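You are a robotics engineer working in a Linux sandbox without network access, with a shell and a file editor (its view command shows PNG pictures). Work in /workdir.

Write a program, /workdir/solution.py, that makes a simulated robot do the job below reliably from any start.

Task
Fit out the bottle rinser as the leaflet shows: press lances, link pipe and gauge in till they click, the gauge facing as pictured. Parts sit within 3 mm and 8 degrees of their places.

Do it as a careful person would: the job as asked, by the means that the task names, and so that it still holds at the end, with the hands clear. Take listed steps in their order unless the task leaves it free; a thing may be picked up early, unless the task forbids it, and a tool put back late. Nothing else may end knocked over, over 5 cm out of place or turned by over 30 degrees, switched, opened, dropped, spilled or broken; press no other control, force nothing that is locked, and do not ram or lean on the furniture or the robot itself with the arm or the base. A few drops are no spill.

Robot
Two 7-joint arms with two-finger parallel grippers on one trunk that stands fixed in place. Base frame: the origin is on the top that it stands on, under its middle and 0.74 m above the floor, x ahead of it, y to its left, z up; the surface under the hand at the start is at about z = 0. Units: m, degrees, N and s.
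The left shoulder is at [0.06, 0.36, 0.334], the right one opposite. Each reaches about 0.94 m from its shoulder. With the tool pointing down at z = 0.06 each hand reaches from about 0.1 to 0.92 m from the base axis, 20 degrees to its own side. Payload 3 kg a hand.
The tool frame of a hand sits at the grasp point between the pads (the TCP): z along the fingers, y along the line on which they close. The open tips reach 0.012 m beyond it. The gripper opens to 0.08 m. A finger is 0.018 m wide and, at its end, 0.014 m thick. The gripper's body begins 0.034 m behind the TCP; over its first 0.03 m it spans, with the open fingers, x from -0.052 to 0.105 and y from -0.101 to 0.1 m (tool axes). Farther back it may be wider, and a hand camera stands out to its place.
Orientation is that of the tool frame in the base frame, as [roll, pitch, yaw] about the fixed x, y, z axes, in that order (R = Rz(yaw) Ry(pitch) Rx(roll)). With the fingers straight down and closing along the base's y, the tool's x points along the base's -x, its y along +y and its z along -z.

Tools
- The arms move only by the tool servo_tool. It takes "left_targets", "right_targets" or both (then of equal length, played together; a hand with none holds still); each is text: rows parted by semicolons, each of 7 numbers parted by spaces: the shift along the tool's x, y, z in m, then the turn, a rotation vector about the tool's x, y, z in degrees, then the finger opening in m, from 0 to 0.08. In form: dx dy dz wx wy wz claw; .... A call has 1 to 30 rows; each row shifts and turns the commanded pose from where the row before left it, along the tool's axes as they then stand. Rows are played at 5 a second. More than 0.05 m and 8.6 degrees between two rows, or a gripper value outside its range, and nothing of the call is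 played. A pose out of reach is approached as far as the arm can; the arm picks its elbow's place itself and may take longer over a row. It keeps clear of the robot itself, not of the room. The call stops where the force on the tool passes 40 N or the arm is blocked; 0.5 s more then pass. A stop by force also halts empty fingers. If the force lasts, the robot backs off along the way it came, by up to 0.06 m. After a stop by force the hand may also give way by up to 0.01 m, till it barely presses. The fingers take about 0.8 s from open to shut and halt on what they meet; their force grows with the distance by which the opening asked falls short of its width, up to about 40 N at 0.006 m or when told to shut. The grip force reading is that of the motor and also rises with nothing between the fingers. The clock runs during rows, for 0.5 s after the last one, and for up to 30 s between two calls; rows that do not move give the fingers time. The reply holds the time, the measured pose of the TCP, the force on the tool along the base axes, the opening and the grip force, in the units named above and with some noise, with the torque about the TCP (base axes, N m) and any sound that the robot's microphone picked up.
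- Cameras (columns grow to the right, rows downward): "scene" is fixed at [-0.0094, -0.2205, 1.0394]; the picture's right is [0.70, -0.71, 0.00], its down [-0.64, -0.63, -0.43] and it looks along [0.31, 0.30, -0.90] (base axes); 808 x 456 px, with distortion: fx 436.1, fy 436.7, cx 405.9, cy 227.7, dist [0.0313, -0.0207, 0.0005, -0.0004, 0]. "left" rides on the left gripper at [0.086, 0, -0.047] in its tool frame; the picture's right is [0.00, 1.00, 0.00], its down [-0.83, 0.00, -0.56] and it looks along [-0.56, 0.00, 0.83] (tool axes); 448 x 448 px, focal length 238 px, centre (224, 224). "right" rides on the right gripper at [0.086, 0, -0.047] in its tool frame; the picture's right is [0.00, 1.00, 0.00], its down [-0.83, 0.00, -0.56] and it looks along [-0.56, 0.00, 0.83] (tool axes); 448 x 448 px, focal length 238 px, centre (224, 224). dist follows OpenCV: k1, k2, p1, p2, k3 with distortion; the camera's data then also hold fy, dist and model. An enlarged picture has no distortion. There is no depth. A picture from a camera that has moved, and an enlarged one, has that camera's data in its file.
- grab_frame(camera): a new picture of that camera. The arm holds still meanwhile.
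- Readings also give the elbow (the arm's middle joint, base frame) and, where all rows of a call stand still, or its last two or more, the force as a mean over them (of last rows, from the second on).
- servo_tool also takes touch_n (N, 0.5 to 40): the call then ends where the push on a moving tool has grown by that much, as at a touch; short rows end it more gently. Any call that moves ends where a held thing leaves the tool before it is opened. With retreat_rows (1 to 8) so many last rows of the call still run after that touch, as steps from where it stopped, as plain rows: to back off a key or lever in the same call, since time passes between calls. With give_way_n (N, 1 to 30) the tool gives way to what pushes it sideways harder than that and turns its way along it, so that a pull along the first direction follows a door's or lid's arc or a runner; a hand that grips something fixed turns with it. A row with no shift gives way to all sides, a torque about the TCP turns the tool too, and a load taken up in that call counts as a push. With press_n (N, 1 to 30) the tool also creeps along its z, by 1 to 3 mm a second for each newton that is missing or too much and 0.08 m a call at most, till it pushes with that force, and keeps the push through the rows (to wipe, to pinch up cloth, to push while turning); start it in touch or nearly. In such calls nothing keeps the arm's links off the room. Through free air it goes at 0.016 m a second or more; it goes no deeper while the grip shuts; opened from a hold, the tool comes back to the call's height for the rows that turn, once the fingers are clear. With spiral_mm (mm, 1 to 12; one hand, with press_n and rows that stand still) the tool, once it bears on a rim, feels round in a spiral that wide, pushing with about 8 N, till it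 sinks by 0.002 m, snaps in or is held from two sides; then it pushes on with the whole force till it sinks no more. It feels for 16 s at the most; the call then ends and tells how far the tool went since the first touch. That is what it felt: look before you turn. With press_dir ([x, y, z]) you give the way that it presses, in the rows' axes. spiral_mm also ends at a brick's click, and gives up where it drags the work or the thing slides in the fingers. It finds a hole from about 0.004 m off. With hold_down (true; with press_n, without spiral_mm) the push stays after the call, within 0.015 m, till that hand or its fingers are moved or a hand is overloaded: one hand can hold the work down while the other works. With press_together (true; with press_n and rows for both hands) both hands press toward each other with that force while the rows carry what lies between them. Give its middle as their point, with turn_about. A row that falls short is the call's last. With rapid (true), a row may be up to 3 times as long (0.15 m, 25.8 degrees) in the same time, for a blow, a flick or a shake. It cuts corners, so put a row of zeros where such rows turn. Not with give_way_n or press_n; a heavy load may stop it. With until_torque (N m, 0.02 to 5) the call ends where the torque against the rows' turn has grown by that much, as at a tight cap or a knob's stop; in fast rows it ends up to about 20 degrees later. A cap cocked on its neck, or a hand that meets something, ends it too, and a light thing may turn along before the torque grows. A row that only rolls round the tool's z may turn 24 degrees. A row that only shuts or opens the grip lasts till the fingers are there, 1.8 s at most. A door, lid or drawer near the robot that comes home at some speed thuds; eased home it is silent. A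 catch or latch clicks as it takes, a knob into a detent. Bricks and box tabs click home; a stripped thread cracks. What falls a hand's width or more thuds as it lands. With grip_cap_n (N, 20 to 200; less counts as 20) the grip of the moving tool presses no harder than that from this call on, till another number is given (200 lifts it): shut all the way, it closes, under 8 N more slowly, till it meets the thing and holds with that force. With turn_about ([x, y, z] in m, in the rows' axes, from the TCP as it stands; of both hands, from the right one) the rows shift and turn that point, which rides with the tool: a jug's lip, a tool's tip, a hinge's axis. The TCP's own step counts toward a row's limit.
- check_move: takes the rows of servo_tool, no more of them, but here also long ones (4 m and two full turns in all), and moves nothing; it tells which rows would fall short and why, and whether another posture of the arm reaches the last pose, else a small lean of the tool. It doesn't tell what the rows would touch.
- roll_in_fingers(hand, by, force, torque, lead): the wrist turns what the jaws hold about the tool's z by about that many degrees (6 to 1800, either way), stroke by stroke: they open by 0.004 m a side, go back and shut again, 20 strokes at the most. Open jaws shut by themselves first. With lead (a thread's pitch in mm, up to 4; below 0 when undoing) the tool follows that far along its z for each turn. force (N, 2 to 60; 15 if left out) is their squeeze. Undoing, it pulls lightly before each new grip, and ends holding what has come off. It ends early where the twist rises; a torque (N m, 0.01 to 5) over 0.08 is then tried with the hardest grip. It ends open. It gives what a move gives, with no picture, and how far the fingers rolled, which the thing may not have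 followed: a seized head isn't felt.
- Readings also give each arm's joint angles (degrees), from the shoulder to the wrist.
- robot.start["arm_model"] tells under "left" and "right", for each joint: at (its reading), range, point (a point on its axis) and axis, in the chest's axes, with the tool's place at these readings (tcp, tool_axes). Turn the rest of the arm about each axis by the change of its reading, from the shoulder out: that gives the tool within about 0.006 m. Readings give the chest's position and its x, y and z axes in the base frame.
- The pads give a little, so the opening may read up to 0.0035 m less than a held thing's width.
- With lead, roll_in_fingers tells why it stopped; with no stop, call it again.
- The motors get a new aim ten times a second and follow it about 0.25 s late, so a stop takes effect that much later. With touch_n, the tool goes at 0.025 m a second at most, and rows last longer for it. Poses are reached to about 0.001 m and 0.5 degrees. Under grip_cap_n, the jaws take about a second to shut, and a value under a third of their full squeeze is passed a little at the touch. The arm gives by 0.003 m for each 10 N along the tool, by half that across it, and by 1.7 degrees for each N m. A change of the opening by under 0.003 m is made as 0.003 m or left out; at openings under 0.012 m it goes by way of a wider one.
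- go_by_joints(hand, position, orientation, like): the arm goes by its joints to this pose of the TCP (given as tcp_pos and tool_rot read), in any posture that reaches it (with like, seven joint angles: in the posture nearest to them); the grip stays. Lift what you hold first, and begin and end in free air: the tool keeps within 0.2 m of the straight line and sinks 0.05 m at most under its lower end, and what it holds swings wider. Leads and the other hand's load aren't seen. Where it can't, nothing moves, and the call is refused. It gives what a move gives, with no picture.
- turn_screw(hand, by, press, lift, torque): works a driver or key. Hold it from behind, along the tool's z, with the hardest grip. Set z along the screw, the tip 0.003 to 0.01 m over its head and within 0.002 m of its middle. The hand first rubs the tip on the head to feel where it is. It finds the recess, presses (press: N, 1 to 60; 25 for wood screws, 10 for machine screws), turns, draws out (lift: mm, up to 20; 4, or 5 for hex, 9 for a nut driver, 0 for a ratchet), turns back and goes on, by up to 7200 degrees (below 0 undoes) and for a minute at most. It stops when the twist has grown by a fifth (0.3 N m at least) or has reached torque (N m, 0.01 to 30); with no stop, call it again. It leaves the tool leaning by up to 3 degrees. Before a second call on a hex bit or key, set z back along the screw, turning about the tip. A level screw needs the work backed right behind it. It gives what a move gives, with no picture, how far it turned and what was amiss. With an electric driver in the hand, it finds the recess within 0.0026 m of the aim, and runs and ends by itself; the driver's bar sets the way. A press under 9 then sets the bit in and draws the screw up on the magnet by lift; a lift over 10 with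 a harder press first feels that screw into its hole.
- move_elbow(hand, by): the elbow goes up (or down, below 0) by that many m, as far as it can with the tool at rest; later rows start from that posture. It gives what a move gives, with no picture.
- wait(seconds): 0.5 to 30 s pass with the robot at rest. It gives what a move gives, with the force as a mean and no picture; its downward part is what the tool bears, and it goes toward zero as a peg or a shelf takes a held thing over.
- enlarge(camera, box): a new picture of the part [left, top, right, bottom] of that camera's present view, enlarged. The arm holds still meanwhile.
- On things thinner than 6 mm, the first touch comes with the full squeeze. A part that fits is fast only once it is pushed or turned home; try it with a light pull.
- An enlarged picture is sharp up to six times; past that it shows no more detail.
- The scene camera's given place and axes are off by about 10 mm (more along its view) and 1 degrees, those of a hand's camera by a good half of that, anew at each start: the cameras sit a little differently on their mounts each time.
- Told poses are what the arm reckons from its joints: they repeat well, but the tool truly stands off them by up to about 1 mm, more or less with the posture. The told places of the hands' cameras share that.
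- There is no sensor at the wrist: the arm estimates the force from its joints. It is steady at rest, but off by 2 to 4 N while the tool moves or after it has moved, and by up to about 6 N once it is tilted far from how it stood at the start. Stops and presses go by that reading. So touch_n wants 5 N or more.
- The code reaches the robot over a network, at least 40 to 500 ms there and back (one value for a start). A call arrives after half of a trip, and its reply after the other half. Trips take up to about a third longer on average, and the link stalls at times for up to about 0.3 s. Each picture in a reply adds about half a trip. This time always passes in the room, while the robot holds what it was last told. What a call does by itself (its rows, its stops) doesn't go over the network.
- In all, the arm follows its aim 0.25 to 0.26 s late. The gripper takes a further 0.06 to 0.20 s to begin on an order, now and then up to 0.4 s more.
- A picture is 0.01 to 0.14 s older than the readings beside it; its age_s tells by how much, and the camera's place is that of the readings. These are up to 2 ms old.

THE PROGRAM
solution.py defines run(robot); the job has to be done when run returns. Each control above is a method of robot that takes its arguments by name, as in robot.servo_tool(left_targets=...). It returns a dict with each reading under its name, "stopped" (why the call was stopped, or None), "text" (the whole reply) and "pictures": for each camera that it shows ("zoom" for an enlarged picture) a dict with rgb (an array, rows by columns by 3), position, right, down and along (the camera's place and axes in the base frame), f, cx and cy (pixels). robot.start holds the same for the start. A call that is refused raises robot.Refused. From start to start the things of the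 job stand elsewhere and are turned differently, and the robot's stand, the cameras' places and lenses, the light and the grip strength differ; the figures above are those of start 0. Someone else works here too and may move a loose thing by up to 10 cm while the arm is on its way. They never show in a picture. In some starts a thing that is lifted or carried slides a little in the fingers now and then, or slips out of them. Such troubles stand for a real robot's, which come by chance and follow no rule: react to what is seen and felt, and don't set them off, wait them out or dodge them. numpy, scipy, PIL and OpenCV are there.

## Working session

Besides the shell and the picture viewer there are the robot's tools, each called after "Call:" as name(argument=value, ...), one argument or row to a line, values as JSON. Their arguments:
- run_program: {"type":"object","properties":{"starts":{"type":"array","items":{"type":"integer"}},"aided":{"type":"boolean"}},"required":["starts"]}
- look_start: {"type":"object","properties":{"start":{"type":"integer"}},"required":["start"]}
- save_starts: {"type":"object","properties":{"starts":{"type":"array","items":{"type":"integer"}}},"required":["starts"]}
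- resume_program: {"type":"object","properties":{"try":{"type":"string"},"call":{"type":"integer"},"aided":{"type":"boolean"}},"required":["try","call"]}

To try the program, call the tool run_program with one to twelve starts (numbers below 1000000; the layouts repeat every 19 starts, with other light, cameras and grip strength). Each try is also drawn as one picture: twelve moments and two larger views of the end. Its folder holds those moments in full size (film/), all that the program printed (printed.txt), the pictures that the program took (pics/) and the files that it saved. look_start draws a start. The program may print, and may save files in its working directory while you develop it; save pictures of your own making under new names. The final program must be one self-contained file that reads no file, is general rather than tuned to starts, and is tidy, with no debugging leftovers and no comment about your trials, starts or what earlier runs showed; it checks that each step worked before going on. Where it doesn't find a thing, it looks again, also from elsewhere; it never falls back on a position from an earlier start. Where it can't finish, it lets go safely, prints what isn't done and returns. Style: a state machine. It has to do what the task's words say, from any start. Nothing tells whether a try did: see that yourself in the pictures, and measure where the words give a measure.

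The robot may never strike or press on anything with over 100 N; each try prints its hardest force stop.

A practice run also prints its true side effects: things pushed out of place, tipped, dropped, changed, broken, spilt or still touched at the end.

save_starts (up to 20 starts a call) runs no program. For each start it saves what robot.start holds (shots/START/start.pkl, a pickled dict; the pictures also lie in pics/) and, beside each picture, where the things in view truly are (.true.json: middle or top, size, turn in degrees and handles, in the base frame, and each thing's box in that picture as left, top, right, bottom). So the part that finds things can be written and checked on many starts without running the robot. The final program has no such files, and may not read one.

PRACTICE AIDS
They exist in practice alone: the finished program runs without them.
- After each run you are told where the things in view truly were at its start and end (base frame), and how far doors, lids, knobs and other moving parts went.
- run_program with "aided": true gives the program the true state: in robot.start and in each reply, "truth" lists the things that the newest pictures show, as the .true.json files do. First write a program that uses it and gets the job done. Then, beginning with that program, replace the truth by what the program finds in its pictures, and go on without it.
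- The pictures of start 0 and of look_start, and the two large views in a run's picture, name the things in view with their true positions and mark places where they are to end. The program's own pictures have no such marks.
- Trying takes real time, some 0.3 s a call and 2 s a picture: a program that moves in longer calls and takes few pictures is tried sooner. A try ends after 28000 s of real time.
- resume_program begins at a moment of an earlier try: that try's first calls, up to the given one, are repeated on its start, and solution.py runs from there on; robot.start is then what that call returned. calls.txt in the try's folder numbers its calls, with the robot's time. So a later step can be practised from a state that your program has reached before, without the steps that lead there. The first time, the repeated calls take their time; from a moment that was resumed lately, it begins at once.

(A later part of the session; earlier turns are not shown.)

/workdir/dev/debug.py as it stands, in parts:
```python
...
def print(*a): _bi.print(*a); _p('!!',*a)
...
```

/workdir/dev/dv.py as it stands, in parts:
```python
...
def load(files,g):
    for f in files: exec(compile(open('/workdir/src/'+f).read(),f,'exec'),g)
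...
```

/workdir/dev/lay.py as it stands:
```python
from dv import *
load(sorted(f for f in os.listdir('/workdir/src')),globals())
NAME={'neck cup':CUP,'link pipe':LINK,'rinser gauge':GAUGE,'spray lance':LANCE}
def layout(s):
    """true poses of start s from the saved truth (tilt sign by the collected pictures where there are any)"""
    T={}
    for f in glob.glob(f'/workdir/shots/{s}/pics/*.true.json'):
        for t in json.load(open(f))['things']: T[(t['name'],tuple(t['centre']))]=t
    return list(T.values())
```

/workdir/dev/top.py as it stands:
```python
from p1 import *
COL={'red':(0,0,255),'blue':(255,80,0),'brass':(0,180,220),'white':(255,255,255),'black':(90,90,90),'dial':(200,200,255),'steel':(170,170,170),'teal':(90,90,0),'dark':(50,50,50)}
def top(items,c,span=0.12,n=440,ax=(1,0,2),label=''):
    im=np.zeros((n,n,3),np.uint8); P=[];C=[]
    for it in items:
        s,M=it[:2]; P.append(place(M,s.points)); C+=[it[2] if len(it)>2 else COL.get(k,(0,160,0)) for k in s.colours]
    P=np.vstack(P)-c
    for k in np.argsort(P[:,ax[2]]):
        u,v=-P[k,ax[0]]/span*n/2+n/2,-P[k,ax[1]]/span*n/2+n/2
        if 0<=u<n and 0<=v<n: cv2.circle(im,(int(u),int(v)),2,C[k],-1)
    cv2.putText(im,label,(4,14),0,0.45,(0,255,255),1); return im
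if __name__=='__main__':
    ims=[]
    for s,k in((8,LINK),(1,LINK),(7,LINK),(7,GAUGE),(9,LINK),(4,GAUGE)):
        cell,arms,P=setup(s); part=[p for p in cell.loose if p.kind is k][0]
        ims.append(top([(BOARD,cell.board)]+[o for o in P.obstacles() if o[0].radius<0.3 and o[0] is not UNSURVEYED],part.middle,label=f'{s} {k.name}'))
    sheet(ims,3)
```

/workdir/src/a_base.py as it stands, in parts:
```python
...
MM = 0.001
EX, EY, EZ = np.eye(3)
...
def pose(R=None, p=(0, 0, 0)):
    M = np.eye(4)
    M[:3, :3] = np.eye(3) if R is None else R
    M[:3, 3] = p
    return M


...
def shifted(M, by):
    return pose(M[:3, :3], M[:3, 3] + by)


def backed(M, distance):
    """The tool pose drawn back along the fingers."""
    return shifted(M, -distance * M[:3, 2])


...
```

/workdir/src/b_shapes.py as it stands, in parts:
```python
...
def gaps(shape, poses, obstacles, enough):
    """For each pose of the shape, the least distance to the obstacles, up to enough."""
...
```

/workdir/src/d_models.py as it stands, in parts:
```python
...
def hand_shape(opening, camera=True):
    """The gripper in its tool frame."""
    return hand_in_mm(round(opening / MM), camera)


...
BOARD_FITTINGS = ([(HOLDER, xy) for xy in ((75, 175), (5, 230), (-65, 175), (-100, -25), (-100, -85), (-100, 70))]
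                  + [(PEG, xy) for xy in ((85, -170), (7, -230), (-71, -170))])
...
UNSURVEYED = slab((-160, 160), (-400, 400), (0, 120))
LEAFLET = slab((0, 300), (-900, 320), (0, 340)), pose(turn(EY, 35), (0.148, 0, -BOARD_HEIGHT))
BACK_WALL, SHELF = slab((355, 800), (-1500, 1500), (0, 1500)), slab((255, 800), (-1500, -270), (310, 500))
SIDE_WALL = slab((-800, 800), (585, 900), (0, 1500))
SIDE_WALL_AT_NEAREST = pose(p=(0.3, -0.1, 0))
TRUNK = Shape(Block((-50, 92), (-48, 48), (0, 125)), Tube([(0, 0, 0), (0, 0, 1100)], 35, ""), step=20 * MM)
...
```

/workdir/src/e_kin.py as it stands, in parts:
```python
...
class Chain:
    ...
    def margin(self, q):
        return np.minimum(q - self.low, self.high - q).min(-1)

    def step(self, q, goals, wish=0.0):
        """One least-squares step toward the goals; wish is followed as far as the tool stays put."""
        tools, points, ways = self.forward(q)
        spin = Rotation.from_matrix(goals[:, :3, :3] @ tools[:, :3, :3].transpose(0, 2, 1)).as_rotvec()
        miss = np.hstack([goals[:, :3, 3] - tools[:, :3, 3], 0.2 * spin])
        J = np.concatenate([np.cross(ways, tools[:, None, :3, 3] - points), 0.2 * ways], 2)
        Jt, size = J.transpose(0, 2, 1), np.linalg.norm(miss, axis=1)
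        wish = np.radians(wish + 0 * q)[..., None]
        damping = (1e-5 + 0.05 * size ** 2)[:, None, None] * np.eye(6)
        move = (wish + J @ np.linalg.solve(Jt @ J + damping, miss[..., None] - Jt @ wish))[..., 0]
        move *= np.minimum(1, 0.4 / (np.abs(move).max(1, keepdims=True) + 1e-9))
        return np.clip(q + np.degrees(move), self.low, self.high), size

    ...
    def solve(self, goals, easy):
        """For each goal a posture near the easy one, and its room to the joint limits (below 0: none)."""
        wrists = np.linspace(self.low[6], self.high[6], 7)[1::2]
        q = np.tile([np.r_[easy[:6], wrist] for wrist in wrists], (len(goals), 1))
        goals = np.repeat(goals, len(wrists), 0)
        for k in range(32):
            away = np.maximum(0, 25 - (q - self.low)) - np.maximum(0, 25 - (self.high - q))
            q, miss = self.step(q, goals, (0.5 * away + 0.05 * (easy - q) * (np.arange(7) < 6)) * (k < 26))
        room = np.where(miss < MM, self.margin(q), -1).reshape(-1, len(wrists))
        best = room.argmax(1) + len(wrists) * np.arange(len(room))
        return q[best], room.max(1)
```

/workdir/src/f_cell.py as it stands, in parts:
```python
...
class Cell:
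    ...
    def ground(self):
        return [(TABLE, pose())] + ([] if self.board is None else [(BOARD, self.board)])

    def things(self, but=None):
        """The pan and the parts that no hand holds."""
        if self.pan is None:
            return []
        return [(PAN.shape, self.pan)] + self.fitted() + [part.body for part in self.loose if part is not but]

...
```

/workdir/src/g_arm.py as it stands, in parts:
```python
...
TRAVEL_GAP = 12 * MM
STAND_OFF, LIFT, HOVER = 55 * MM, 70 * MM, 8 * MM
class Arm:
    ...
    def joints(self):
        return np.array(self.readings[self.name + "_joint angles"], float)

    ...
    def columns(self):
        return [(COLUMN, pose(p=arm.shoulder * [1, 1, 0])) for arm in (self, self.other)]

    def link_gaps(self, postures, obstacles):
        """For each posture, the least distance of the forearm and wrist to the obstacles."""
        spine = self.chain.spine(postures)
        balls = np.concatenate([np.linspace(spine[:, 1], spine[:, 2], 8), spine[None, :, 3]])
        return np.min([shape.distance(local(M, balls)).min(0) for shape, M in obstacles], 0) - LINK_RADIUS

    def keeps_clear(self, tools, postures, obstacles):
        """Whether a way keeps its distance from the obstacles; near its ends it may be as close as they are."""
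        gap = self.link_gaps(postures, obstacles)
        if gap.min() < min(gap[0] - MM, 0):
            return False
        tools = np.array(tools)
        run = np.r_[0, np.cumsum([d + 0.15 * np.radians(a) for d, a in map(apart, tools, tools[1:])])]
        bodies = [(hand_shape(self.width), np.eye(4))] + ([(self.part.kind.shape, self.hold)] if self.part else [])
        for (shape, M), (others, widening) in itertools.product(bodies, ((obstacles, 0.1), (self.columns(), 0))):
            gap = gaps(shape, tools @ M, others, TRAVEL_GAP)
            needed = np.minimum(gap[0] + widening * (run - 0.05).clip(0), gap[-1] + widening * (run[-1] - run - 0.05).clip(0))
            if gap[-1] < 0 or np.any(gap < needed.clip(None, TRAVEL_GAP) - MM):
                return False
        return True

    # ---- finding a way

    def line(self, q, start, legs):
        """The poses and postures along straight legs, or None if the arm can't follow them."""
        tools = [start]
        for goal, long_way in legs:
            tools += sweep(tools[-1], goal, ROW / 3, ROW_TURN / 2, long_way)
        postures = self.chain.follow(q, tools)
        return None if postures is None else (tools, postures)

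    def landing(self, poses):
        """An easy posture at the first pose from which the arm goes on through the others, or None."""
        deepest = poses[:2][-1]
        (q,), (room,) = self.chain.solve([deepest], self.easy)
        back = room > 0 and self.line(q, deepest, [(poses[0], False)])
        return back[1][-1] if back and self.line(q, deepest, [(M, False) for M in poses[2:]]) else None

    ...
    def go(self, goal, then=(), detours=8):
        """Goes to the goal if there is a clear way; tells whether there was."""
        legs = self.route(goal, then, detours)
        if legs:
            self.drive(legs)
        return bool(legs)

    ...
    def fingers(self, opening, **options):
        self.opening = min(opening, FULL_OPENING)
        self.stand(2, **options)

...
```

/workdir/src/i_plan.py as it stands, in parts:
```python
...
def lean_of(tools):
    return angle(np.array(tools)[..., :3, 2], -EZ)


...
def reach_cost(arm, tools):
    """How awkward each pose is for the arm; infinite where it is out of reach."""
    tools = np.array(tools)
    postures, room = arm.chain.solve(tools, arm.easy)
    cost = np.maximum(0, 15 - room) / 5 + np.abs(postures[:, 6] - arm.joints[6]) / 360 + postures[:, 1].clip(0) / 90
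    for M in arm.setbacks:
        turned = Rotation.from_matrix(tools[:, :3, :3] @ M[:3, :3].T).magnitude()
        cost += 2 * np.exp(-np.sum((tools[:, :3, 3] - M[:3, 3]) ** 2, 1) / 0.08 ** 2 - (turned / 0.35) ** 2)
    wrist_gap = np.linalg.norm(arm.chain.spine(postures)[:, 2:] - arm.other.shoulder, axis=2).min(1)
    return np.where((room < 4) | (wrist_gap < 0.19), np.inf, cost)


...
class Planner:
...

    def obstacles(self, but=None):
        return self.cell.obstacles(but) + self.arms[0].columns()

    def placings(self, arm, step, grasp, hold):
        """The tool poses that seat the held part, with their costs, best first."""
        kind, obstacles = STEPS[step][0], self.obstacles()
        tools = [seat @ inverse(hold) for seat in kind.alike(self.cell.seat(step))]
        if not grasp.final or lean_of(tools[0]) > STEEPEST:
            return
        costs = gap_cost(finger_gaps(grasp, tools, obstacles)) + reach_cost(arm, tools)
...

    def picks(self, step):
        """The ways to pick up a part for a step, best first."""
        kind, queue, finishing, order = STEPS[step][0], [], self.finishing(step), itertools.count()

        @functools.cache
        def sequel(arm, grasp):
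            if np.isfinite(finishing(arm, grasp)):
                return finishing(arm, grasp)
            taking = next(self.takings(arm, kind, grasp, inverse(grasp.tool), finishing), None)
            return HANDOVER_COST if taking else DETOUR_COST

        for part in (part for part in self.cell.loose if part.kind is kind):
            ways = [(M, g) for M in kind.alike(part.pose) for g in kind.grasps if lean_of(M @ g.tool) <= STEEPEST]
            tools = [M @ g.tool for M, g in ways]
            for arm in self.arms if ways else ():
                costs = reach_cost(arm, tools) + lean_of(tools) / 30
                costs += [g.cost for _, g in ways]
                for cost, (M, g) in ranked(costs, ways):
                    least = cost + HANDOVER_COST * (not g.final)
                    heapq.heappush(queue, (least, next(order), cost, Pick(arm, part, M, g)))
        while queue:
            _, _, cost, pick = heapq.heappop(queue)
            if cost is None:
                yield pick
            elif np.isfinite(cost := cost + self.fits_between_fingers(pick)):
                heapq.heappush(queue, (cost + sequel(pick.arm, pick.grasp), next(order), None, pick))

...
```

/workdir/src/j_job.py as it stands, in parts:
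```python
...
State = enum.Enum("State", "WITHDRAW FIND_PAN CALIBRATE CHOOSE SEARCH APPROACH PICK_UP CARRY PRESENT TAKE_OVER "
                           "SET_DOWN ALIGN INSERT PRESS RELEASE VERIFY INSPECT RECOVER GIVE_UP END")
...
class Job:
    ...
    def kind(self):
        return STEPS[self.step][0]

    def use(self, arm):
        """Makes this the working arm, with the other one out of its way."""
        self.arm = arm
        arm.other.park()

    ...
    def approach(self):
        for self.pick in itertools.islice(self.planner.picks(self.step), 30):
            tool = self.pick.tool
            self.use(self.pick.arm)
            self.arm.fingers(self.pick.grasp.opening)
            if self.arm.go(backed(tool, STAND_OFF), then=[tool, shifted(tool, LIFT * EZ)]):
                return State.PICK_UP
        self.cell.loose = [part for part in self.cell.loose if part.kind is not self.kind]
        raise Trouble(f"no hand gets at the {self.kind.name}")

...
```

```bash
cd /workdir && cat src/c_vision.py; cat dev/sim.py dev/s2.py dev/debug.py
```

```text
# ---------------------------------------------------------------- pictures

class View:
    """A picture of a hand camera. Its place follows the camera's present calibration."""
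    BINS = 8

    def __init__(self, picture, tool, mount, blockers=()):
        self.f, self.centre = picture["f"], np.array([picture["cx"], picture["cy"]]) - 0.5
        self.tool, self.mount, self.blockers = tool, mount, list(blockers)
        self.image = cv2.GaussianBlur(picture["rgb"].astype(np.float32), (0, 0), 0.7)
        self.tints = tints(self.image)
        self.responses = {}

    @property
    def camera(self):
        return self.tool @ self.mount

    def project(self, points):
        q = local(self.camera, points)
        depth = np.maximum(q[..., 2], MM)
        return q[..., :2] / depth[..., None] * self.f + self.centre, depth

    def within(self, pixels, margin=2):
        return np.all((pixels > margin) & (pixels < np.array(self.image.shape[1::-1]) - 1 - margin), -1)

    def shows(self, points, others=()):
        """Which points are in the picture and not behind a hand or one of the other things."""
        seen = self.within(self.project(points)[0])
        for shape, M, grown in self.blockers + [(s, M, -0.3 * MM) for s, M in others]:
            seen[seen] = ~shape.hides(local(M, points[seen]), local(M, self.camera[:3, 3]), grown)
        return seen

    def edges_of(self, shape, M, step, others=()):
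        """The shape's visible edges: points (its frame), pixels, outward normals, colours."""
        points, tangents, normals, colours = shape.outline(local(M, self.camera[:3, 3]), step)
        pixels = self.project(place(M, points))[0]
        along, out = (self.project(place(M, points + 0.1 * MM * d))[0] - pixels for d in (tangents, normals))
        across = unit(along[:, ::-1] * [1, -1])
        across *= np.where(np.sum(across * out, 1) < 0, -1, 1)[:, None]
        seen = self.shows(place(M, points), others)
        return points[seen], pixels[seen], across[seen], colours[seen]

    def faces_of(self, shape, M):
        """For each colour, pixels of the shape's faces that are turned to the camera."""
        facing = np.sum(shape.normals * unit(local(M, self.camera[:3, 3]) - shape.points), 1) > 0.5
        points = {colour: shape.points[facing & (shape.colours == colour)] for colour in shape.palette}
        return {colour: self.project(place(M, p[::len(p) // 40 + 1]))[0] for colour, p in points.items() if len(p)}

    def response(self, spread):
        """For each direction, how clearly an edge of that direction passes within spread pixels."""
        if spread not in self.responses:
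            gx, gy = (cv2.Sobel(np.log(self.image + 25), cv2.CV_32F, *d) / 8 for d in ((1, 0), (0, 1)))
            xx, xy, yy = (np.sum(a * b, 2) for a, b in ((gx, gx), (gx, gy), (gy, gy)))
            strength, way = np.sqrt(xx + yy), 0.5 * np.arctan2(2 * xy, xx - yy)
            clear = strength ** 2 / (strength ** 2 + max(0.03, 3 * np.median(strength)) ** 2)
            clear *= strength / (cv2.dilate(strength, np.ones((3, 3))) + 1e-6)
            disc = cv2.getStructuringElement(cv2.MORPH_ELLIPSE, (2 * spread + 1,) * 2)
            self.responses[spread] = np.array(
                [cv2.dilate(clear * np.cos(way - np.pi * k / self.BINS) ** 12, disc) for k in range(self.BINS)],
                np.float16)
        return self.responses[spread]

    def nearest_edges(self, pixels, across, colours, reach):
        """Offsets (pixels) along the normals to the likeliest edges, and how clear those are."""
        pace = max(0.5, reach / 16)
        offsets = np.arange(-np.ceil(reach / pace) - 5, np.ceil(reach / pace) + 6) * pace
        line = pixels[:, None] + offsets[:, None] * across[:, None]
        along = (across[:, ::-1] * [1, -1])[:, None] * 1.5

        def sample(image):
            return sum(cv2.remap(image, (line + k * along).astype(np.float32), None, cv2.INTER_LINEAR,
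                                 borderMode=cv2.BORDER_REPLICATE) for k in (-1, 0, 1)) / 3

        profile = sample(self.image)
        slope = np.linalg.norm(gaussian_filter1d(profile, max(1, 0.7 / pace), axis=1, order=1), axis=2) / pace
        clear = slope / (slope + 0.03 * (profile.mean(2) + 25))
        merit = clear * np.exp(-0.5 * (offsets / reach) ** 2)
        for colour in VIVID:
            rows = colours == colour
            if rows.any():
                tint, k = sample(self.tints[colour])[rows], max(1, round(2 / pace))
                merit[rows] *= 0.4 + 0.6 * np.clip(np.roll(tint, k, 1) - np.roll(tint, -k, 1), -0.5, 1)
        peaks = (slope >= np.roll(slope, 1, 1)) & (slope > np.roll(slope, -1, 1)) & (np.abs(offsets) <= reach)
        best, rows = np.argmax(merit * peaks, 1).clip(1, len(offsets) - 2), np.arange(len(pixels))
        a, b, c = (slope[rows, best + k] for k in (-1, 0, 1))
        found = offsets[best] + pace * np.clip(0.5 * (a - c) / (a - 2 * b + c - 1e-9), -0.5, 0.5)
        return found, peaks[rows, best] * np.clip((clear[rows, best] - 0.25) / 0.45, 0, 1)


VIVID = ("red", "blue", "brass")


def tints(image):
    """For each colour of the parts, how well each pixel fits it, from 0 to 1."""
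    r, g, b = cv2.split(image + 6)
    top, low = np.maximum(np.maximum(r, g), b), np.minimum(np.minimum(r, g), b)

    def ramp(v, zero, one):
        return np.clip((v - zero) / (one - zero), 0, 1).astype(np.float32)

    teal = ramp(1 - r / np.minimum(g, b), 0.12, 0.25) * ramp(b / g, 1.45, 1.25) * ramp(b / g, 0.6, 0.75)
    plain = ramp(1 - low / top, 0.55, 0.35) * (1 - teal)
    level = low / (np.median(g[teal > 0.5]) if np.mean(teal > 0.5) > 0.05 else 100)
    return {"red": ramp(1 - np.maximum(g, b) / r, 0.35, 0.55) * ramp((g - b) / r, 0.25, 0.15),
            "blue": ramp(b / g, 1.25, 1.5) * ramp(1 - r / b, 0.35, 0.5),
            "brass": ramp(1 - b / np.minimum(r, g), 0.3, 0.5) * ramp(g / r, 0.4, 0.55),
            "teal": teal, "white": plain,
            "black": plain * ramp(level, 1.3, 0.9), "dial": plain * ramp(level, 0.7, 1.1)}


def agreement(view, shape, M, shifts, spread, others=()):
    """How well the edges and colours of the view fit the shape at M moved by each of the shifts."""
    anchor = place(M, shape.middle)
    centre, depth = view.project(anchor)
    moves = view.project(anchor + shifts)[0] - centre

    def mean_of(images, layers, pixels):
        at = np.round(pixels + moves[:, None]).astype(int)
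        inside = view.within(at, 0)
        at *= inside[..., None]
        return np.mean(images[layers, at[..., 1], at[..., 0]] * inside, 1, dtype=np.float32)

    _, pixels, across, _ = view.edges_of(shape, M, min(shape.radius / 12, 6 * MM), others)
    if len(pixels) < 15:
        return np.zeros(len(shifts))
    bins = np.round(np.arctan2(across[:, 1], across[:, 0]) / np.pi * view.BINS).astype(int) % view.BINS
    edges = mean_of(view.response(int(np.clip(round(spread * view.f / depth), 1, 8))), bins, pixels)
    colours = [mean_of(view.tints[colour][None], 0, pixels)
               for colour, pixels in view.faces_of(shape, M).items() if colour in view.tints]
    return edges * (0.4 + 0.6 * np.mean(colours, 0)) if colours else edges


def fit(shape, M, views, reaches, others=(), prior=None):
    """Moves the shape till its edges lie on those of the views, looking for them within the reaches (mm).

    Each view may slide a little, as the place of its camera isn't exact. prior is (expected pose,
    frame, tolerances of the six freedoms in that frame). Gives the pose and a score from 0 to 1."""
    slides, met = np.zeros((len(views), 2)), 0.0
    for reach in np.array(reaches) * MM:
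        matches, play = [], []
        for k, view in enumerate(views):
            scale = view.f / view.project(place(M, shape.middle))[1]
            play += [0.2 * MM * scale + 0.0015 * view.f] * 2
            points, pixels, across, colours = view.edges_of(shape, M, max(MM, 3 / scale, reach / 2), others)
            if len(points) > 5:
                pixels, span = pixels + slides[k], max(2.0, reach * scale)
                found, clear = view.nearest_edges(pixels, across, colours, span)
                matches.append((k, points, pixels + found[:, None] * across, across, clear, span,
                                max(1.0, 0.3 * MM * scale)))
        if not matches:
            return M, 0.0
        for squeeze in (1.0, 0.7, 0.5, 0.4):
            frame, hits = prior[1] if prior else pose(p=place(M, shape.middle)), []
            stiffness = np.diag(1 / np.r_[tolerances([10] * 3, [17] * 3), play] ** 2)
            pull = np.r_[np.zeros(6), -slides.ravel() / np.square(play)]
            for k, points, targets, across, clear, span, noise in matches:
                view, world = views[k], place(M, points)
                pixels, depth = view.project(world)
                miss = np.sum((targets - pixels - slides[k]) * across, 1)
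                push = np.column_stack([across * view.f, -np.sum(across * (pixels - view.centre), 1)])
                push = push / depth[:, None] @ view.camera[:3, :3].T @ frame[:3, :3]
                J = np.hstack([push, np.cross(local(frame, world), push), np.kron(np.eye(len(views))[k], across)])
                weight = clear * np.clip(1 - (miss / max(1.3 * span * squeeze, 1.5)) ** 2, 0, 1) ** 2
                weight /= max(noise, span / 3) ** 2 * 4
                stiffness += J.T @ (J * weight[:, None])
                pull += J.T @ (miss * weight)
                hits.append((np.abs(miss) < 1.5 * noise) * np.minimum(2 * clear, 1))
            if prior:
                stiffness[:6, :6] += np.diag(1 / np.square(prior[2]))
                pull[:6] += twist(inverse(frame) @ prior[0] @ inverse(M) @ frame) / np.square(prior[2])
            move = np.linalg.solve(stiffness, pull)
            M = frame @ small(move[:6]) @ inverse(frame) @ M
            slides += move[6:].reshape(-1, 2)
            met = np.concatenate(hits).mean()
    near = grid(*[(-1, 0, 1)] * 3)
    return M, np.sqrt(met * np.mean([agreement(view, shape, M, near, 0.5 * MM, others).max() for view in views]))


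def tolerances(millimetres, degrees):
    return np.r_[np.array(millimetres) * MM, np.radians(degrees)]


def grid(x, y, z=(0,)):
    """All shifts with these parts, given in mm."""
    return np.array(list(itertools.product(x, y, z))) * MM
from p1 import *
import builtins
class Rob:
    class Refused(Exception): pass
    def __init__(s,st): s.start=st; s.n=0; s.swings=0; s.low=99
    def servo_tool(s,**k):
        h='left' if 'left_targets' in k else 'right'; a=s.A[h]; T=a.tool; path=[]
        for r in k[h+'_targets'].split(';'):
            v=np.array(r.split(),float); N=T@small(np.r_[v[:3],np.radians(v[3:6])]); path+=sweep(T,N,0.015,4); T=N
        q=a.joints
        for P in path:
            r=a.chain.follow(q,[P])
            if r is None: break
            q=r[0]
        put(a,q); s.low=min(s.low,a.chain.margin(q)); s.n+=1
        a.readings[h+'_gripper_width']=v[6] if v[6]>0 else a.grasp.width
        return dict(stopped=None)
    def go_by_joints(s,hand,like,**k): put(s.A[hand],np.array(like)); s.swings+=1; return dict(stopped=None)
    def check_move(s,**k): return {}
class V:
    tool=np.eye(4)
Arm.look=lambda s,*a:V()
import lay; lay.refit=lambda shape,M,*a:(M,0.9); lay.locate_in_hand=lambda shape,M,v:(M,0.9); lay.righted=lambda k,M,v:M
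def _ins(s): s.arm.straight(s.goal); return State.RELEASE
Job.insert=_ins; Job.verify=lambda s:State.CHOOSE
Job.inspect=lambda s:(s.withdraw(),State.END)[1]
def _search(s):
    s.cell.loose=[p for p in s.all if not any(p is d for d in s.used)]; s.searched=True; return State.APPROACH
Job.search=_search
_rel=Job.release
def _release(s): s.used.append(s.arm.part); return _rel(s)
Job.release=_release
LOG=[]
for n in('approach','present','set_down','carry','take_over'):
    def w(n,f):
        def g(s):
            t=time.time(); r=f(s)
            if n=='approach': LOG.append('%d%s%s'%(s.step,s.arm.name[0],'' if s.pick.grasp.final and lean_of(s.pick.tool)<1 else '(w%d l%d)'%(s.pick.grasp.width*1000,lean_of(s.pick.tool))))
            elif n=='set_down': LOG.append('SETDOWN')
            elif n=='present': LOG.append('meet%s'%s.arm.tool[:3,3].round(2).tolist() if r is State.TAKE_OVER else 'nomeet')
            if time.time()-t>10: LOG.append('%s:%ds'%(n,time.time()-t))
            return r
        setattr(Job,n,g)
    w(n,getattr(Job,n))
lay.print=lambda *a:LOG.append('!!'+' '.join(map(str,a)))
def make(s):
    st=pickle.load(open(f'/workdir/shots/{s}/start.pkl','rb')); rb=Rob(st); J=Job(rb); rb.A={a.name:a for a in J.arms}; c=J.cell
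    c.pan=L[s][0]; c.board=c.pan@BOARD_UNDER_PAN; c.surveyed=J.calibrated=J.searched=True
    J.all=[Part(NAME[n],M) for n,M in L[s][1]]; J.used=[]; c.loose=list(J.all)
    for a in J.arms: put(a,a.easy)
    LOG.clear(); return J,rb
if __name__=='__main__':
    for s in map(int,sys.argv[1:]):
        J,rb=make(s); t=time.time(); J.run(State.CHOOSE)
        builtins.print(s,' '.join(LOG),'| swings',rb.swings,'low %.0f'%rb.low,'%.0fs'%(time.time()-t),flush=True)
from sim import *
import lay,traceback
s,step=int(sys.argv[1]),int(sys.argv[2]); J,rb=make(s); c=J.cell
c.done=set(range(step)); J.used=[p for p in J.all if p.kind not in [k for k,_ in STEPS[step:]]]; c.loose=[p for p in J.all if not any(p is u for u in J.used)]
kc=Arm.keeps_clear; N=[0]
def k2(self,tools,postures,obs):
    r=kc(self,tools,postures,obs)
    if not r: why.append((self.link_gaps(postures,obs).min().round(3),[ (g.min().round(4),g[0].round(4),g[-1].round(4),int(g.argmin()*100/len(g))) for sh,M in [(hand_shape(self.width),np.eye(4))]+([(self.part.kind.shape,self.hold)] if self.part else []) for o in(obs,self.columns()) for g in [gaps(sh,np.array(tools)@M,o,TRAVEL_GAP)] if g.min()<TRAVEL_GAP]))
    return r
Arm.keeps_clear=k2; rt=Arm.route; why=[]
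def r2(self,goal,then=(),detours=8):
    why.clear(); r=rt(self,goal,then,min(detours,30))
    if r is None:
        builtins.print('no route',self.name,self.tool[:3,3].round(2),self.joints.round(),'->',goal[:3,3].round(3),'lean %d'%lean_of(goal),'landing',self.landing([goal,*then]),len(why),str(why[:3]+why[-2:]).replace('np.float64','')); N[0]+=1
        if N[0]>3: builtins.print(LOG); sys.exit()
    return r
Arm.route=r2
J.run(State.CHOOSE); builtins.print(LOG)


# ======== development only
import pickle as _pk, time as _tm, builtins as _bi
np.set_printoptions(precision=2,suppress=True,linewidth=200)
_LOG=[]; _F=open('trace.txt','w'); _J=[]
def _p(*a): _bi.print(*a,file=_F,flush=True)
def print(*a): _bi.print(*a); _p('!!',*a)
_TN={'lance':'spray lance','neck cup':'neck cup','link pipe':'link pipe','gauge':'rinser gauge'}
def _kind(shape): return next((k for k in KINDS+(PAN,) if k.shape is shape),None)
def _err(shape,M):
    k=_kind(shape); T=[t for t in _J[0].arm.readings.get('truth') or [] if k and t['name']==_TN.get(k.name)]
    if not T: return ''
    c=place(M,shape.middle); t=min(T,key=lambda t:np.linalg.norm(c-t['centre']))
    return 'err %s tilt %.1f/%s'%(((c-t['centre'])*1000).round(1),angle(M[:3,2],EZ),t['tilt'])
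import io as _io
_SN=[]
def _ids():
    d={id(k):('kind',i) for i,k in enumerate(KINDS)}
    d.update({id(g):('grasp',i,j) for i,k in enumerate(KINDS) for j,g in enumerate(k.grasps)})
    d.update({id(v):('global',n) for n,v in globals().items() if isinstance(v,type) and v.__module__==Job.__module__})
    return d
_ID={}
def _snap(job,name):
    _ID or _ID.update(_ids()); b=_io.BytesIO(); R=job.arm.readings; keep={k:R.pop(k) for k in('pictures','text') if k in R}
    class P(_pk.Pickler):
        def persistent_id(self,o): return ('robot',) if o is job.arm.robot else ('none',) if isinstance(o,View) else _ID.get(id(o))
    P(b).dump(job); R.update(keep); _SN.append((_N[0],name,b.getvalue()))
def _unsnap(b,robot):
    class U(_pk.Unpickler):
        def persistent_load(self,p): return robot if p[0]=='robot' else None if p[0]=='none' else KINDS[p[1]] if p[0]=='kind' else KINDS[p[1]].grasps[p[2]] if p[0]=='grasp' else globals()[p[1]]
    return U(_io.BytesIO(b)).load()
def _wrap_state(name):
    f=getattr(Job,name)
    def g(self):
        _J[:]=[self]; _snap(self,name); t=_tm.process_time(); _p('>>',name.upper(),'step',self.step,self.arm.name,'clock',self.arm.readings.get('clock'),'call',_N[0])
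        try: return f(self)
        finally:
            if name=='approach' and self.pick:
                k=self.pick; _p('   pick',k.arm.name,k.part.kind.name,k.part.kind.grasps.index(k.grasp) if k.grasp in k.part.kind.grasps else -1,'w',k.grasp.width,'at',k.tool[:3,3]*1000,'lean %.0f'%lean_of(k.tool))
            if _tm.process_time()-t>8: _p('   cpu %.0f'%(_tm.process_time()-t))
    setattr(Job,name,g)
for _s in State:
    if hasattr(Job,_s.name.lower()): _wrap_state(_s.name.lower())
_N=[0]; _call=Arm.call
def _c(self,control,**a):
    r=_call(self,control,**a); _N[0]+=1
    o={k:(np.round(v,2).tolist() if k=='press_dir' else v) for k,v in a.items() if not k.endswith('_targets')}
    if control=='go_by_joints': o='joints'
    if control in('servo_tool','go_by_joints') and (o or r['stopped'] or r.get('heard')):
        _p('     call',_N[0],self.name,o,'tcp',self.tool[:3,3]*1000,'F',np.array(r[self.name+'_wrist_force']),'w %.1f'%(self.width*1000),r['stopped'] or '',r.get('heard') or '')
    if control=='check_move' and 'short' in r['text'] and 'joint' not in r['text']: _p('     check',_N[0],r['text'][:200])
    if 'spiral_mm' in a: _p('     ',r['text'][:300])
    return r
Arm.call=_c
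_route=Arm.route
def _r(self,goal,*a,**k):
    t=_tm.process_time(); legs=_route(self,goal,*a,**k)
    if not legs or len(legs)>3 or _tm.process_time()-t>4: _p('     route',self.name,goal[:3,3]*1000,'lean %.0f'%lean_of(goal),legs and len(legs),'cpu %.0f'%(_tm.process_time()-t))
    return legs
Arm.route=_r
_look=Arm.look
def _l(self,*a):
    v=_look(self,*a); p=self.readings['pictures']['zoom' if a else self.name]; v.n=len(_LOG)
    _LOG.append(dict(call=_N[0],cam=self.name,pic={k:p[k] for k in('rgb','f','cx','cy')},tool=self.tool,other=self.other.tool,w=self.width,ow=self.other.width,mount=self.mount,truth=self.readings.get('truth'),fits=[])); return v
Arm.look=_l
def _wrap_fit(name,views_at,shape_of):
    f=globals()[name]
    def g(*a,**k):
        _D[0]+=1
        try: M,s=f(*a,**k)
        finally: _D[0]-=1
        if not _D[0]:
            shape=shape_of(a); vs=a[views_at]; vs=list(vs) if isinstance(vs,(list,tuple)) else [vs]; kd=_kind(shape); nm=kd.name if kd else 'sockets'
            M0=a[0] if name=='locate_sockets' else a[1]; d=''
            if np.ndim(M0)==2:
                R=vs[0].tool[:3,:3] if name=='locate_in_hand' else np.eye(3)
                d='moved %s %s'%((M[:3,3]-M0[:3,3])@R*1000,np.degrees(Rotation.from_matrix(M[:3,:3]@M0[:3,:3].T).as_rotvec())@R)
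            _p('    ',name,nm,'v%s'%[v.n for v in vs],'%.2f'%s,d or place(M,shape.middle)*1000,_err(shape,M))
            for v in vs: _LOG[v.n]['fits'].append((name,nm,M,s,M0))
        return M,s
    globals()[name]=g
_D=[0]
_wrap_fit('refit',2,lambda a:a[0]); _wrap_fit('locate_in_hand',2,lambda a:a[0]); _wrap_fit('recognise',2,lambda a:a[0].shape); _wrap_fit('locate_sockets',1,lambda a:SOCKETS)
_run=run
def run(robot):
    try:
        if '_RESUME' in globals():
            r,c,st=_RESUME; _N[0]=c
            job=_unsnap(next(b for n,name,b in _pk.load(open(f'/workdir/runs/{r}/snaps.pkl','rb')) if n==c and name==st),robot)
            fresh=Job.__new__(Job)
            if '_patch' in globals(): _patch(job)
            job.run(State[st.upper()])
        else: _run(robot)
    finally:
        _pk.dump(_SN,open('snaps.pkl','wb'))
        for e in _LOG: e['pic']['rgb']=cv2.imencode('.png',e['pic']['rgb'])[1]
        _pk.dump(dict(log=_LOG,pan=_J[0].cell.pan),open('log.pkl','wb')); _p('end clock',_J[0].arm.readings.get('clock'),'calls',_N[0],'cpu',_tm.process_time())
```

```bash
cd /workdir && cat dev/p1.py dev/lay.py dev/p7.py dev/sm.py dev/tr.sh; python - <<'E'
import pickle
st=pickle.load(open('shots/0/start.pkl','rb'))
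print(st['arm_model']['left']['range'])
E
```

```text
from lay import *
L={}
for f in('lay0.pkl','lay1.pkl'): L.update(pickle.load(open(f,'rb')))
for s in range(19):
    if s in L: continue
    T=layout(s); la=[t['centre'] for t in T if t['name']=='spray lance']; pan=pose(p=[max(c[0] for c in la)-0.050,min(c[1] for c in la)-0.175,0.054]); P=[]
    for t in T:
        if t['name'] not in NAME: continue
        k=NAME[t['name']]
        R=turn(EZ,t['yaw'])@turn(EX,t['tilt']) if k is not GAUGE else turn(EZ,t['yaw']+180)@turn(EX,-90)
        P.append((t['name'],pose(R,np.array(t['centre'])-R@k.shape.middle)))
    L[s]=(pan,P)
class Fake:
    class Refused(Exception): pass
def setup(s):
    st=pickle.load(open(f'/workdir/shots/{s}/start.pkl','rb')); rb=Fake(); rb.start=st
    cell=Cell(); R=dict(st); arms=[Arm(rb,h,R,cell) for h in HANDS]; arms[0].other,arms[1].other=arms[1],arms[0]
    cell.pan=L[s][0]; cell.board=cell.pan@BOARD_UNDER_PAN; cell.surveyed=True
    cell.loose=[Part(NAME[n],M) for n,M in L[s][1]]
    for a in arms: put(a,a.easy)
    return cell,arms,Planner(cell,arms)
def put(a,q):
    T=a.chain.forward(q[None])[0][0]; R=a.readings
    R[a.name+'_joint angles']=q; R[a.name+'_tcp_pos']=T[:3,3]; R[a.name+'_tool_rot']=Rotation.from_matrix(T[:3,:3]).as_euler('xyz',degrees=True)
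def gname(k,g):
    return '%s#%d%s w%d p%s'%(k.name,k.grasps.index(g),'F' if g.final else '',g.width*1000,(g.tool[:3,3]*1000).round().astype(int).tolist())
if __name__=='__main__':
  for s in sorted(L)[int(sys.argv[1])::2]:
    cell,arms,P=setup(s); print('== start',s)
    for step,(k,_) in enumerate(STEPS):
        t=time.time(); pk=next(P.picks(step),None); dt=time.time()-t
        if pk is None: print(step,'NO PICK',k.name,'%.1fs'%dt); part=[p for p in cell.loose if p.kind is k][0]
        else:
            part=pk.part; gap=way_gap(pk.grasp,pk.tool,P.obstacles(part),LIFT); cell.loose.remove(part)
            hold=inverse(pk.grasp.tool); pl=next(P.placings(pk.arm,step,pk.grasp,hold),None); txt=''
            if pl: txt='direct %.1f lean %d'%(pl[0],lean_of(pl[1]))
            else:
                tk=next(P.takings(pk.arm,k,pk.grasp,hold,P.finishing(step)),None)
                if tk:
                    m=next(P.meetings(pk.arm,tk[1]@tk[0].tool),None)
                    txt='handover '+gname(k,tk[0])+' fin %.1f'%P.finishing(step)(pk.arm.other,tk[0])+(' meet %s lean %d/%d'%(m[:3,3].round(2),lean_of(m),lean_of(m@tk[1]@tk[0].tool)) if m is not None else ' NO MEET')
                else: txt='DETOUR'
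            if step>=6 or not pl or gap<0.005 or pl[0]>2: print(step,pk.arm.name,gname(k,pk.grasp),'lean %d gap %.1f'%(lean_of(pk.tool),gap*1000),txt,'%.1fs %.1fs'%(dt,time.time()-t))
        if part in cell.loose: cell.loose.remove(part)
        cell.done.add(step)
from dv import *
load(sorted(f for f in os.listdir('/workdir/src')),globals())
NAME={'neck cup':CUP,'link pipe':LINK,'rinser gauge':GAUGE,'spray lance':LANCE}
def layout(s):
    """true poses of start s from the saved truth (tilt sign by the collected pictures where there are any)"""
    T={}
    for f in glob.glob(f'/workdir/shots/{s}/pics/*.true.json'):
        for t in json.load(open(f))['things']: T[(t['name'],tuple(t['centre']))]=t
    return list(T.values())
from top import *
rng=np.random.default_rng(int(sys.argv[1])); n=collections.Counter(); ims=[]
for trial in range(45):
    s=int(rng.integers(19)) if trial else 7; cell,arms,P=setup(s); step=int(rng.choice([3,6,7])) if trial else 7; k=STEPS[step][0]
    cell.done=set(range(step)); cell.loose=[p for p in cell.loose if p.kind in [x for x,_ in STEPS[step:]]]
    part=[p for p in cell.loose if p.kind is k][0]; cell.loose=[p for p in cell.loose if p.kind is not k or p is part]
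    for _ in range(200 if trial else 0):
        R=turn(EZ,rng.uniform(0,360))@k.lies[0]; c=part.middle+np.r_[rng.uniform(-.08,.08,2),0]
        M=pose(R,c-R@k.shape.middle); pts=place(M,k.shape.points); on=np.all(np.abs(local(cell.board,c)[:2])<[.14,.28])
        M=shifted(M,(0.0102*on-pts[:,2].min())*EZ)
        if gaps(k.shape,[M],cell.ground()+P.obstacles(part),0.01)[0]>0: part.pose=M; break
    t=time.time(); pk=next(P.picks(step),None)
    r='none' if pk is None else 'direct' if pk.grasp.final else 'handover' if next(P.takings(pk.arm,k,pk.grasp,inverse(pk.grasp.tool),P.finishing(step)),None) else 'detour'
    n[k.name,r]+=1
    if r=='none' or not trial: print(s,k.name,r,part.middle.round(3),'%.1fs'%(time.time()-t))
    if r=='none': ims.append(top([(BOARD,cell.board)]+[o for o in P.obstacles() if o[0].radius<0.3 and o[0] is not UNSURVEYED],part.middle,label=f'{s} {k.name}'))
print(sorted(n.items()))
if ims: sheet(ims,3,f'/workdir/pics/n{sys.argv[1]}.png')
import sys,glob,re
for r in sorted(glob.glob(f'/workdir/runs/{sys.argv[1]}*'),key=lambda r:int(r.split('start')[-1])):
    try: T=open(r+'/trace.txt').read().splitlines()
    except Exception: continue
    st='';out=[];mins={};press=[]
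    for l in T:
        if l.startswith('>>'): st=l.split()[1]+l.split()[3]
        if l.startswith('>> SET_DOWN') or l.startswith('>> SEARCH') and 'step 0' not in l: out.append(' '.join(l.split()[1:5]))
        if l.startswith('!!'): out.append(st+' '+l[3:110]+' @'+call)
        m=re.search(r'call (\d+)',l)
        if m: call=m[1]
        if 'spiral_mm' in l: out.append(st+' spiral')
        if 'snap' in l or 'click' in l: press.append(st[-1]+':'+(re.search(r"_n': (\d+)",l) or [0,'?'])[1]+'x'*(l.count('snap')-1))
        if 'thud' in l: out.append(st+' thud')
        m=re.match(r'\s+(refit|locate_in_hand|locate_sockets) (\D+) v\[[\d, ]+\] ([\d.]+)',l)
        if m: k=st.rstrip('0123456789None')[:4].lower()+'/'+m[2][:2]; mins[k]=min(mins.get(k,9),float(m[3]))
    print(r.split('/')[-1],T[-1][:32],'| snaps',' '.join(press),'| low',' '.join(f'{k}={v:.2f}' for k,v in mins.items() if v<0.72))
    for o in out:
        if 'fitted out' not in o: print('     ',o)
#!/bin/bash
# tr.sh run from_call to_call
r=$(ls -d /workdir/runs/*$1 | tail -1); awk -v a=$2 -v b=$3 '/^>>/{c=$NF} c>=a&&c<=b' $r/trace.txt | grep -v "^left_\|^right_\|^      clock\|^>> CHOOSE" | sed 's/the force on the tool changed.*/TOUCH/; s/; the commanded pose.*//; s/stopped in row/row/; s/ (\(left\|right\) hand)//; s/^ *//; s/  */ /g; s/clock [0-9.]* //; s/press_dir[^]]*]//' | cut -c1-170
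[[-164.0, 164.0], [-99.0, 99.0], [-164.0, 164.0], [6.0, 174.0], [-164.0, 164.0], [-33.0, 179.0], [-209.0, 119.0]]
```

```bash
cd /workdir && python - <<'E'
import re
def sub(f,a,b):
    s=open(f).read(); assert s.count(a)==1,(f,a,s.count(a)); open(f,'w').write(s.replace(a,b))
sub('src/g_arm.py','''        gap = self.link_gaps(postures, obstacles)
        if gap.min() < min(gap[0] - MM, 0):
            return False
        tools = np.array(tools)
        run = np.r_[0, np.cumsum([d + 0.15 * np.radians(a) for d, a in map(apart, tools, tools[1:])])]
        bodies = [(hand_shape(self.width), np.eye(4))] + ([(self.part.kind.shape, self.hold)] if self.part else [])
        for (shape, M), (others, widening) in itertools.product(bodies, ((obstacles, 0.1), (self.columns(), 0))):
            gap = gaps(shape, tools @ M, others, TRAVEL_GAP)
            needed = np.minimum(gap[0] + widening * (run - 0.05).clip(0), gap[-1] + widening * (run[-1] - run - 0.05).clip(0))
            if gap[-1] < 0 or np.any(gap < needed.clip(None, TRAVEL_GAP) - MM):
                return False
        return True
''','''        gap = self.link_gaps(postures, obstacles)
        if gap.min() < min(gap[0] - MM, 0):
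            return False
        tools = np.array(tools)
        run = np.r_[0, np.cumsum([d + 0.15 * np.radians(a) for d, a in map(apart, tools, tools[1:])])]
        widening = 0.1 * (np.array([run, run[-1] - run]) - 0.05).clip(0)
        bodies = [(hand_shape(self.width), np.eye(4))] + ([(self.part.kind.shape, self.hold)] if self.part else [])
        for shape, M in bodies:
            gap, inboard = (gaps(shape, tools @ M, others, TRAVEL_GAP) for others in (obstacles, self.columns()))
            needed = np.min(gap[[0, -1], None] + widening, 0).clip(None, TRAVEL_GAP)
            if gap[-1] < 0 or np.any(gap < needed - MM) or inboard.min() < min(inboard[0], 0) - 10 * MM:
                return False
        return True
''')
sub('src/e_kin.py','''    def step(self, q, goals, wish=0.0):''','''    def strain(self, q):
        """How awkward postures are: near a limit, leaning far, or with the elbow or wrist twisted."""
        return (np.maximum(0, 15 - self.margin(q)) / 5 + q[..., 1].clip(0) / 90
                + (q[..., 2] / 70) ** 4 + (q[..., 4] / 100) ** 4)

    def step(self, q, goals, wish=0.0):''')
sub('src/e_kin.py','''        """For each goal a posture near the easy one, and its room to the joint limits (below 0: none)."""''',
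'''        """For each goal a posture near the easy one, and its strain; infinite where there is none."""''')
sub('src/e_kin.py','''        room = np.where(miss < MM, self.margin(q), -1).reshape(-1, len(wrists))
        best = room.argmax(1) + len(wrists) * np.arange(len(room))
        return q[best], room.max(1)
''','''        strain = np.where((miss < MM) & (self.margin(q) > 3), self.strain(q), np.inf).reshape(-1, len(wrists))
        best = np.argmin(strain - self.margin(q).reshape(strain.shape) / 100, 1)
        return q[best + len(wrists) * np.arange(len(best))], strain[np.arange(len(best)), best]
''')
sub('src/g_arm.py','''        (q,), (room,) = self.chain.solve([deepest], self.easy)
        back = room > 0 and self.line(q, deepest, [(poses[0], False)])''','''        (q,), (strain,) = self.chain.solve([deepest], self.easy)
        back = np.isfinite(strain) and self.line(q, deepest, [(poses[0], False)])''')
sub('src/i_plan.py','''    postures, room = arm.chain.solve(tools, arm.easy)
    cost = np.maximum(0, 15 - room) / 5 + np.abs(postures[:, 6] - arm.joints[6]) / 360 + postures[:, 1].clip(0) / 90
''','''    postures, cost = arm.chain.solve(tools, arm.easy)
    cost += np.abs(postures[:, 6] - arm.joints[6]) / 360
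''')
sub('src/i_plan.py','''    return np.where((room < 4) | (wrist_gap < 0.19), np.inf, cost)
''','''    link_gap = arm.link_gaps(postures, arm.cell.ground() + arm.cell.room())
    return np.where((wrist_gap < 0.19) | (link_gap < 5 * MM), np.inf, cost)
''')
sub('src/f_cell.py','''    def obstacles(self, but=None):
        """All that stands on the ground or around it."""
        if self.board is None:
            return [(TRUNK, pose()), (SIDE_WALL, SIDE_WALL_AT_NEAREST)]
        room = (BACK_WALL, SIDE_WALL, SHELF) + (() if self.surveyed else (UNSURVEYED,))
        return ([(TRUNK, pose()), (LEAFLET[0], self.board @ LEAFLET[1])] + [(shape, self.board) for shape in room]
                + [(shape, self.board @ pose(p=(x * MM, y * MM, 0))) for shape, (x, y) in BOARD_FITTINGS]
                + self.things(but))
''','''    def room(self):
        """The large things around the board."""
        if self.board is None:
            return [(TRUNK, pose()), (SIDE_WALL, SIDE_WALL_AT_NEAREST)]
        around = (BACK_WALL, SIDE_WALL, SHELF) + (() if self.surveyed else (UNSURVEYED,))
        return [(TRUNK, pose()), (LEAFLET[0], self.board @ LEAFLET[1])] + [(shape, self.board) for shape in around]

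    def obstacles(self, but=None):
        """All that stands on the ground or around it."""
        fittings = () if self.board is None else BOARD_FITTINGS
        return (self.room() + self.things(but)
                + [(shape, self.board @ pose(p=(x * MM, y * MM, 0))) for shape, (x, y) in fittings])
''')
sub('src/i_plan.py','''    def picks(self, step):
        """The ways to pick up a part for a step, best first."""''','''    def picks(self, step, working):
        """The ways to pick up a part for a step, best first; the working arm is favoured."""''')
sub('src/i_plan.py','''costs = reach_cost(arm, tools) + lean_of(tools) / 30
''','''costs = reach_cost(arm, tools) + lean_of(tools) / 30 + 0.5 * (arm is not working)
''')
sub('src/j_job.py','''        for self.pick in itertools.islice(self.planner.picks(self.step), 30):
            tool = self.pick.tool
            self.use(self.pick.arm)
            self.arm.fingers(self.pick.grasp.opening)
            if self.arm.go(backed(tool, STAND_OFF), then=[tool, shifted(tool, LIFT * EZ)]):
                return State.PICK_UP
''','''        for pick in itertools.islice(self.planner.picks(self.step, self.arm), 30):
            self.use(pick.arm)
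            self.arm.fingers(pick.grasp.opening)
            if self.arm.go(backed(pick.tool, STAND_OFF), then=[pick.tool, shifted(pick.tool, LIFT * EZ)]):
                self.pick = pick
                return State.PICK_UP
''')
E
sed -i 's/P.picks(step)/P.picks(step,arms[1])/' dev/p1.py dev/p7.py dev/p5.py
cd dev; export OMP_NUM_THREADS=1; (python sim.py 0 2 4 6 8 10 12 14 16 18 > /tmp/s0.txt 2>&1 &  python sim.py 7 1 3 5 9 11 13 15 17 > /tmp/s1.txt 2>&1; wait); cat /tmp/s0.txt /tmp/s1.txt | cut -c1-260
```

```text
0 0r 1r 2r 3l 4l 5l 6l(w17 l4) meet[0.4, -0.12, 0.2] 7r(w48 l0) meet[0.4, -0.12, 0.2] nomeet SETDOWN 7l(w48 l4) nomeet SETDOWN set_down:11s 7l(w48 l0) meet[0.4, -0.12, 0.2] | swings 7 low 2 48s
2 0r 1r 2r 3r 4l 5l 6l(w17 l5) approach:11s nomeet SETDOWN 6r(w17 l10) meet[0.33, 0.12, 0.2] 7l(w16 l0) meet[0.4, 0.12, 0.2] | swings 5 low 13 33s
4 0r 1r 2r 3r 4r 5l(w50 l15) 6l(w14 l25) 7l(w16 l0) meet[0.33, 0.12, 0.2] | swings 3 low 9 20s
6 0r 1r 2r 3r 4l 5l 6r(w70 l5) meet[0.4, -0.12, 0.2] 7l(w16 l0) meet[0.4, 0.12, 0.2] | swings 5 low 16 22s
8 0r 1l 2l(w8 l20) 3l 4l 5l !!approach: the right arm fell short of its goal 6r(w70 l4) meet[0.33, -0.12, 0.2] 7l(w16 l1) meet[0.33, -0.12, 0.2] | swings 4 low 15 27s
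10 0r 1r 2r 3r 4l 5l 6l(w70 l5) meet[0.4, 0.12, 0.2] 7r(w48 l20) approach:19s meet[0.4, -0.12, 0.2] nomeet SETDOWN 7l(w22 l33) | swings 6 low 3 42s
12 0r 1r 2r 3r 4r 5l 6r(w17 l11) meet[0.4, -0.12, 0.2] 7l(w16 l0) meet[0.33, 0.12, 0.2] | swings 5 low 19 22s
14 0r 1r 2r 3r 4l 5l 6l(w70 l4) meet[0.33, 0.12, 0.2] 7r(w16 l0) meet[0.4, -0.12, 0.2] | swings 4 low 14 22s
16 0r 1r 2r 3r 4r 5l 6l(w70 l5) meet[0.4, 0.12, 0.2] 7r(w48 l20) approach:18s meet[0.4, 0.12, 0.2] | swings 3 low 10 36s
18 0r 1r 2r 3r(w50 l15) 4l 5l 6l(w17 l4) meet[0.4, 0.12, 0.2] 7l(w48 l17) meet[0.33, -0.12, 0.2] | swings 3 low 13 21s
7 0r 1r 2r 3r 4l 5l(w50 l15) 6r(w17 l26) meet[0.33, -0.12, 0.2] 7r(w48 l19) nomeet SETDOWN 7l(w48 l0) meet[0.4, -0.0, 0.2] !!take_over: the left arm has no clear way up !!recover: the left arm has no clear way up !!recover: the left arm has no clear way up !!r
1 0r 1r 2r 3r(w50 l15) 4l 5l(w50 l15) 6l(w70 l5) meet[0.33, 0.12, 0.2] 7l(w48 l17) meet[0.4, 0.12, 0.2] | swings 5 low 12 24s
3 0r 1r 2r 3r 4r 5r 6l(w17 l3) meet[0.33, -0.12, 0.2] 7r(w16 l0) meet[0.4, -0.12, 0.2] | swings 5 low 11 26s
5 0r 1r 2r 3r 4l 5l 6l(w70 l4) meet[0.33, 0.12, 0.2] 7r(w16 l0) meet[0.4, -0.12, 0.2] | swings 4 low 15 20s
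9 0r 1l 2l(w8 l20) 3l 4l 5l 6l(w70 l10) meet[0.33, 0.12, 0.2] 7r(w16 l0) meet[0.4, -0.12, 0.2] | swings 4 low 12 23s
11 0r 1r 2r 3r(w50 l15) 4l 5l 6l(w17 l8) meet[0.33, 0.12, 0.2] 7r(w16 l0) meet[0.33, -0.12, 0.2] | swings 4 low 6 23s
13 0r 1r 2r 3r 4l 5l 6l(w70 l5) meet[0.4, 0.12, 0.2] 7r(w48 l20) meet[0.33, 0.12, 0.2] | swings 2 low 17 23s
15 0r 1r 2r 3r 4l 5r(w50 l35) 6l(w70 l4) meet[0.4, 0.12, 0.2] 7r(w16 l1) meet[0.4, -0.12, 0.2] | swings 3 low 10 20s
17 0r 1r 2r 3r 4r 5l 6l(w17 l5) meet[0.4, 0.12, 0.2] 7r(w16 l0) meet[0.4, -0.12, 0.2] | swings 3 low 18 21s
```

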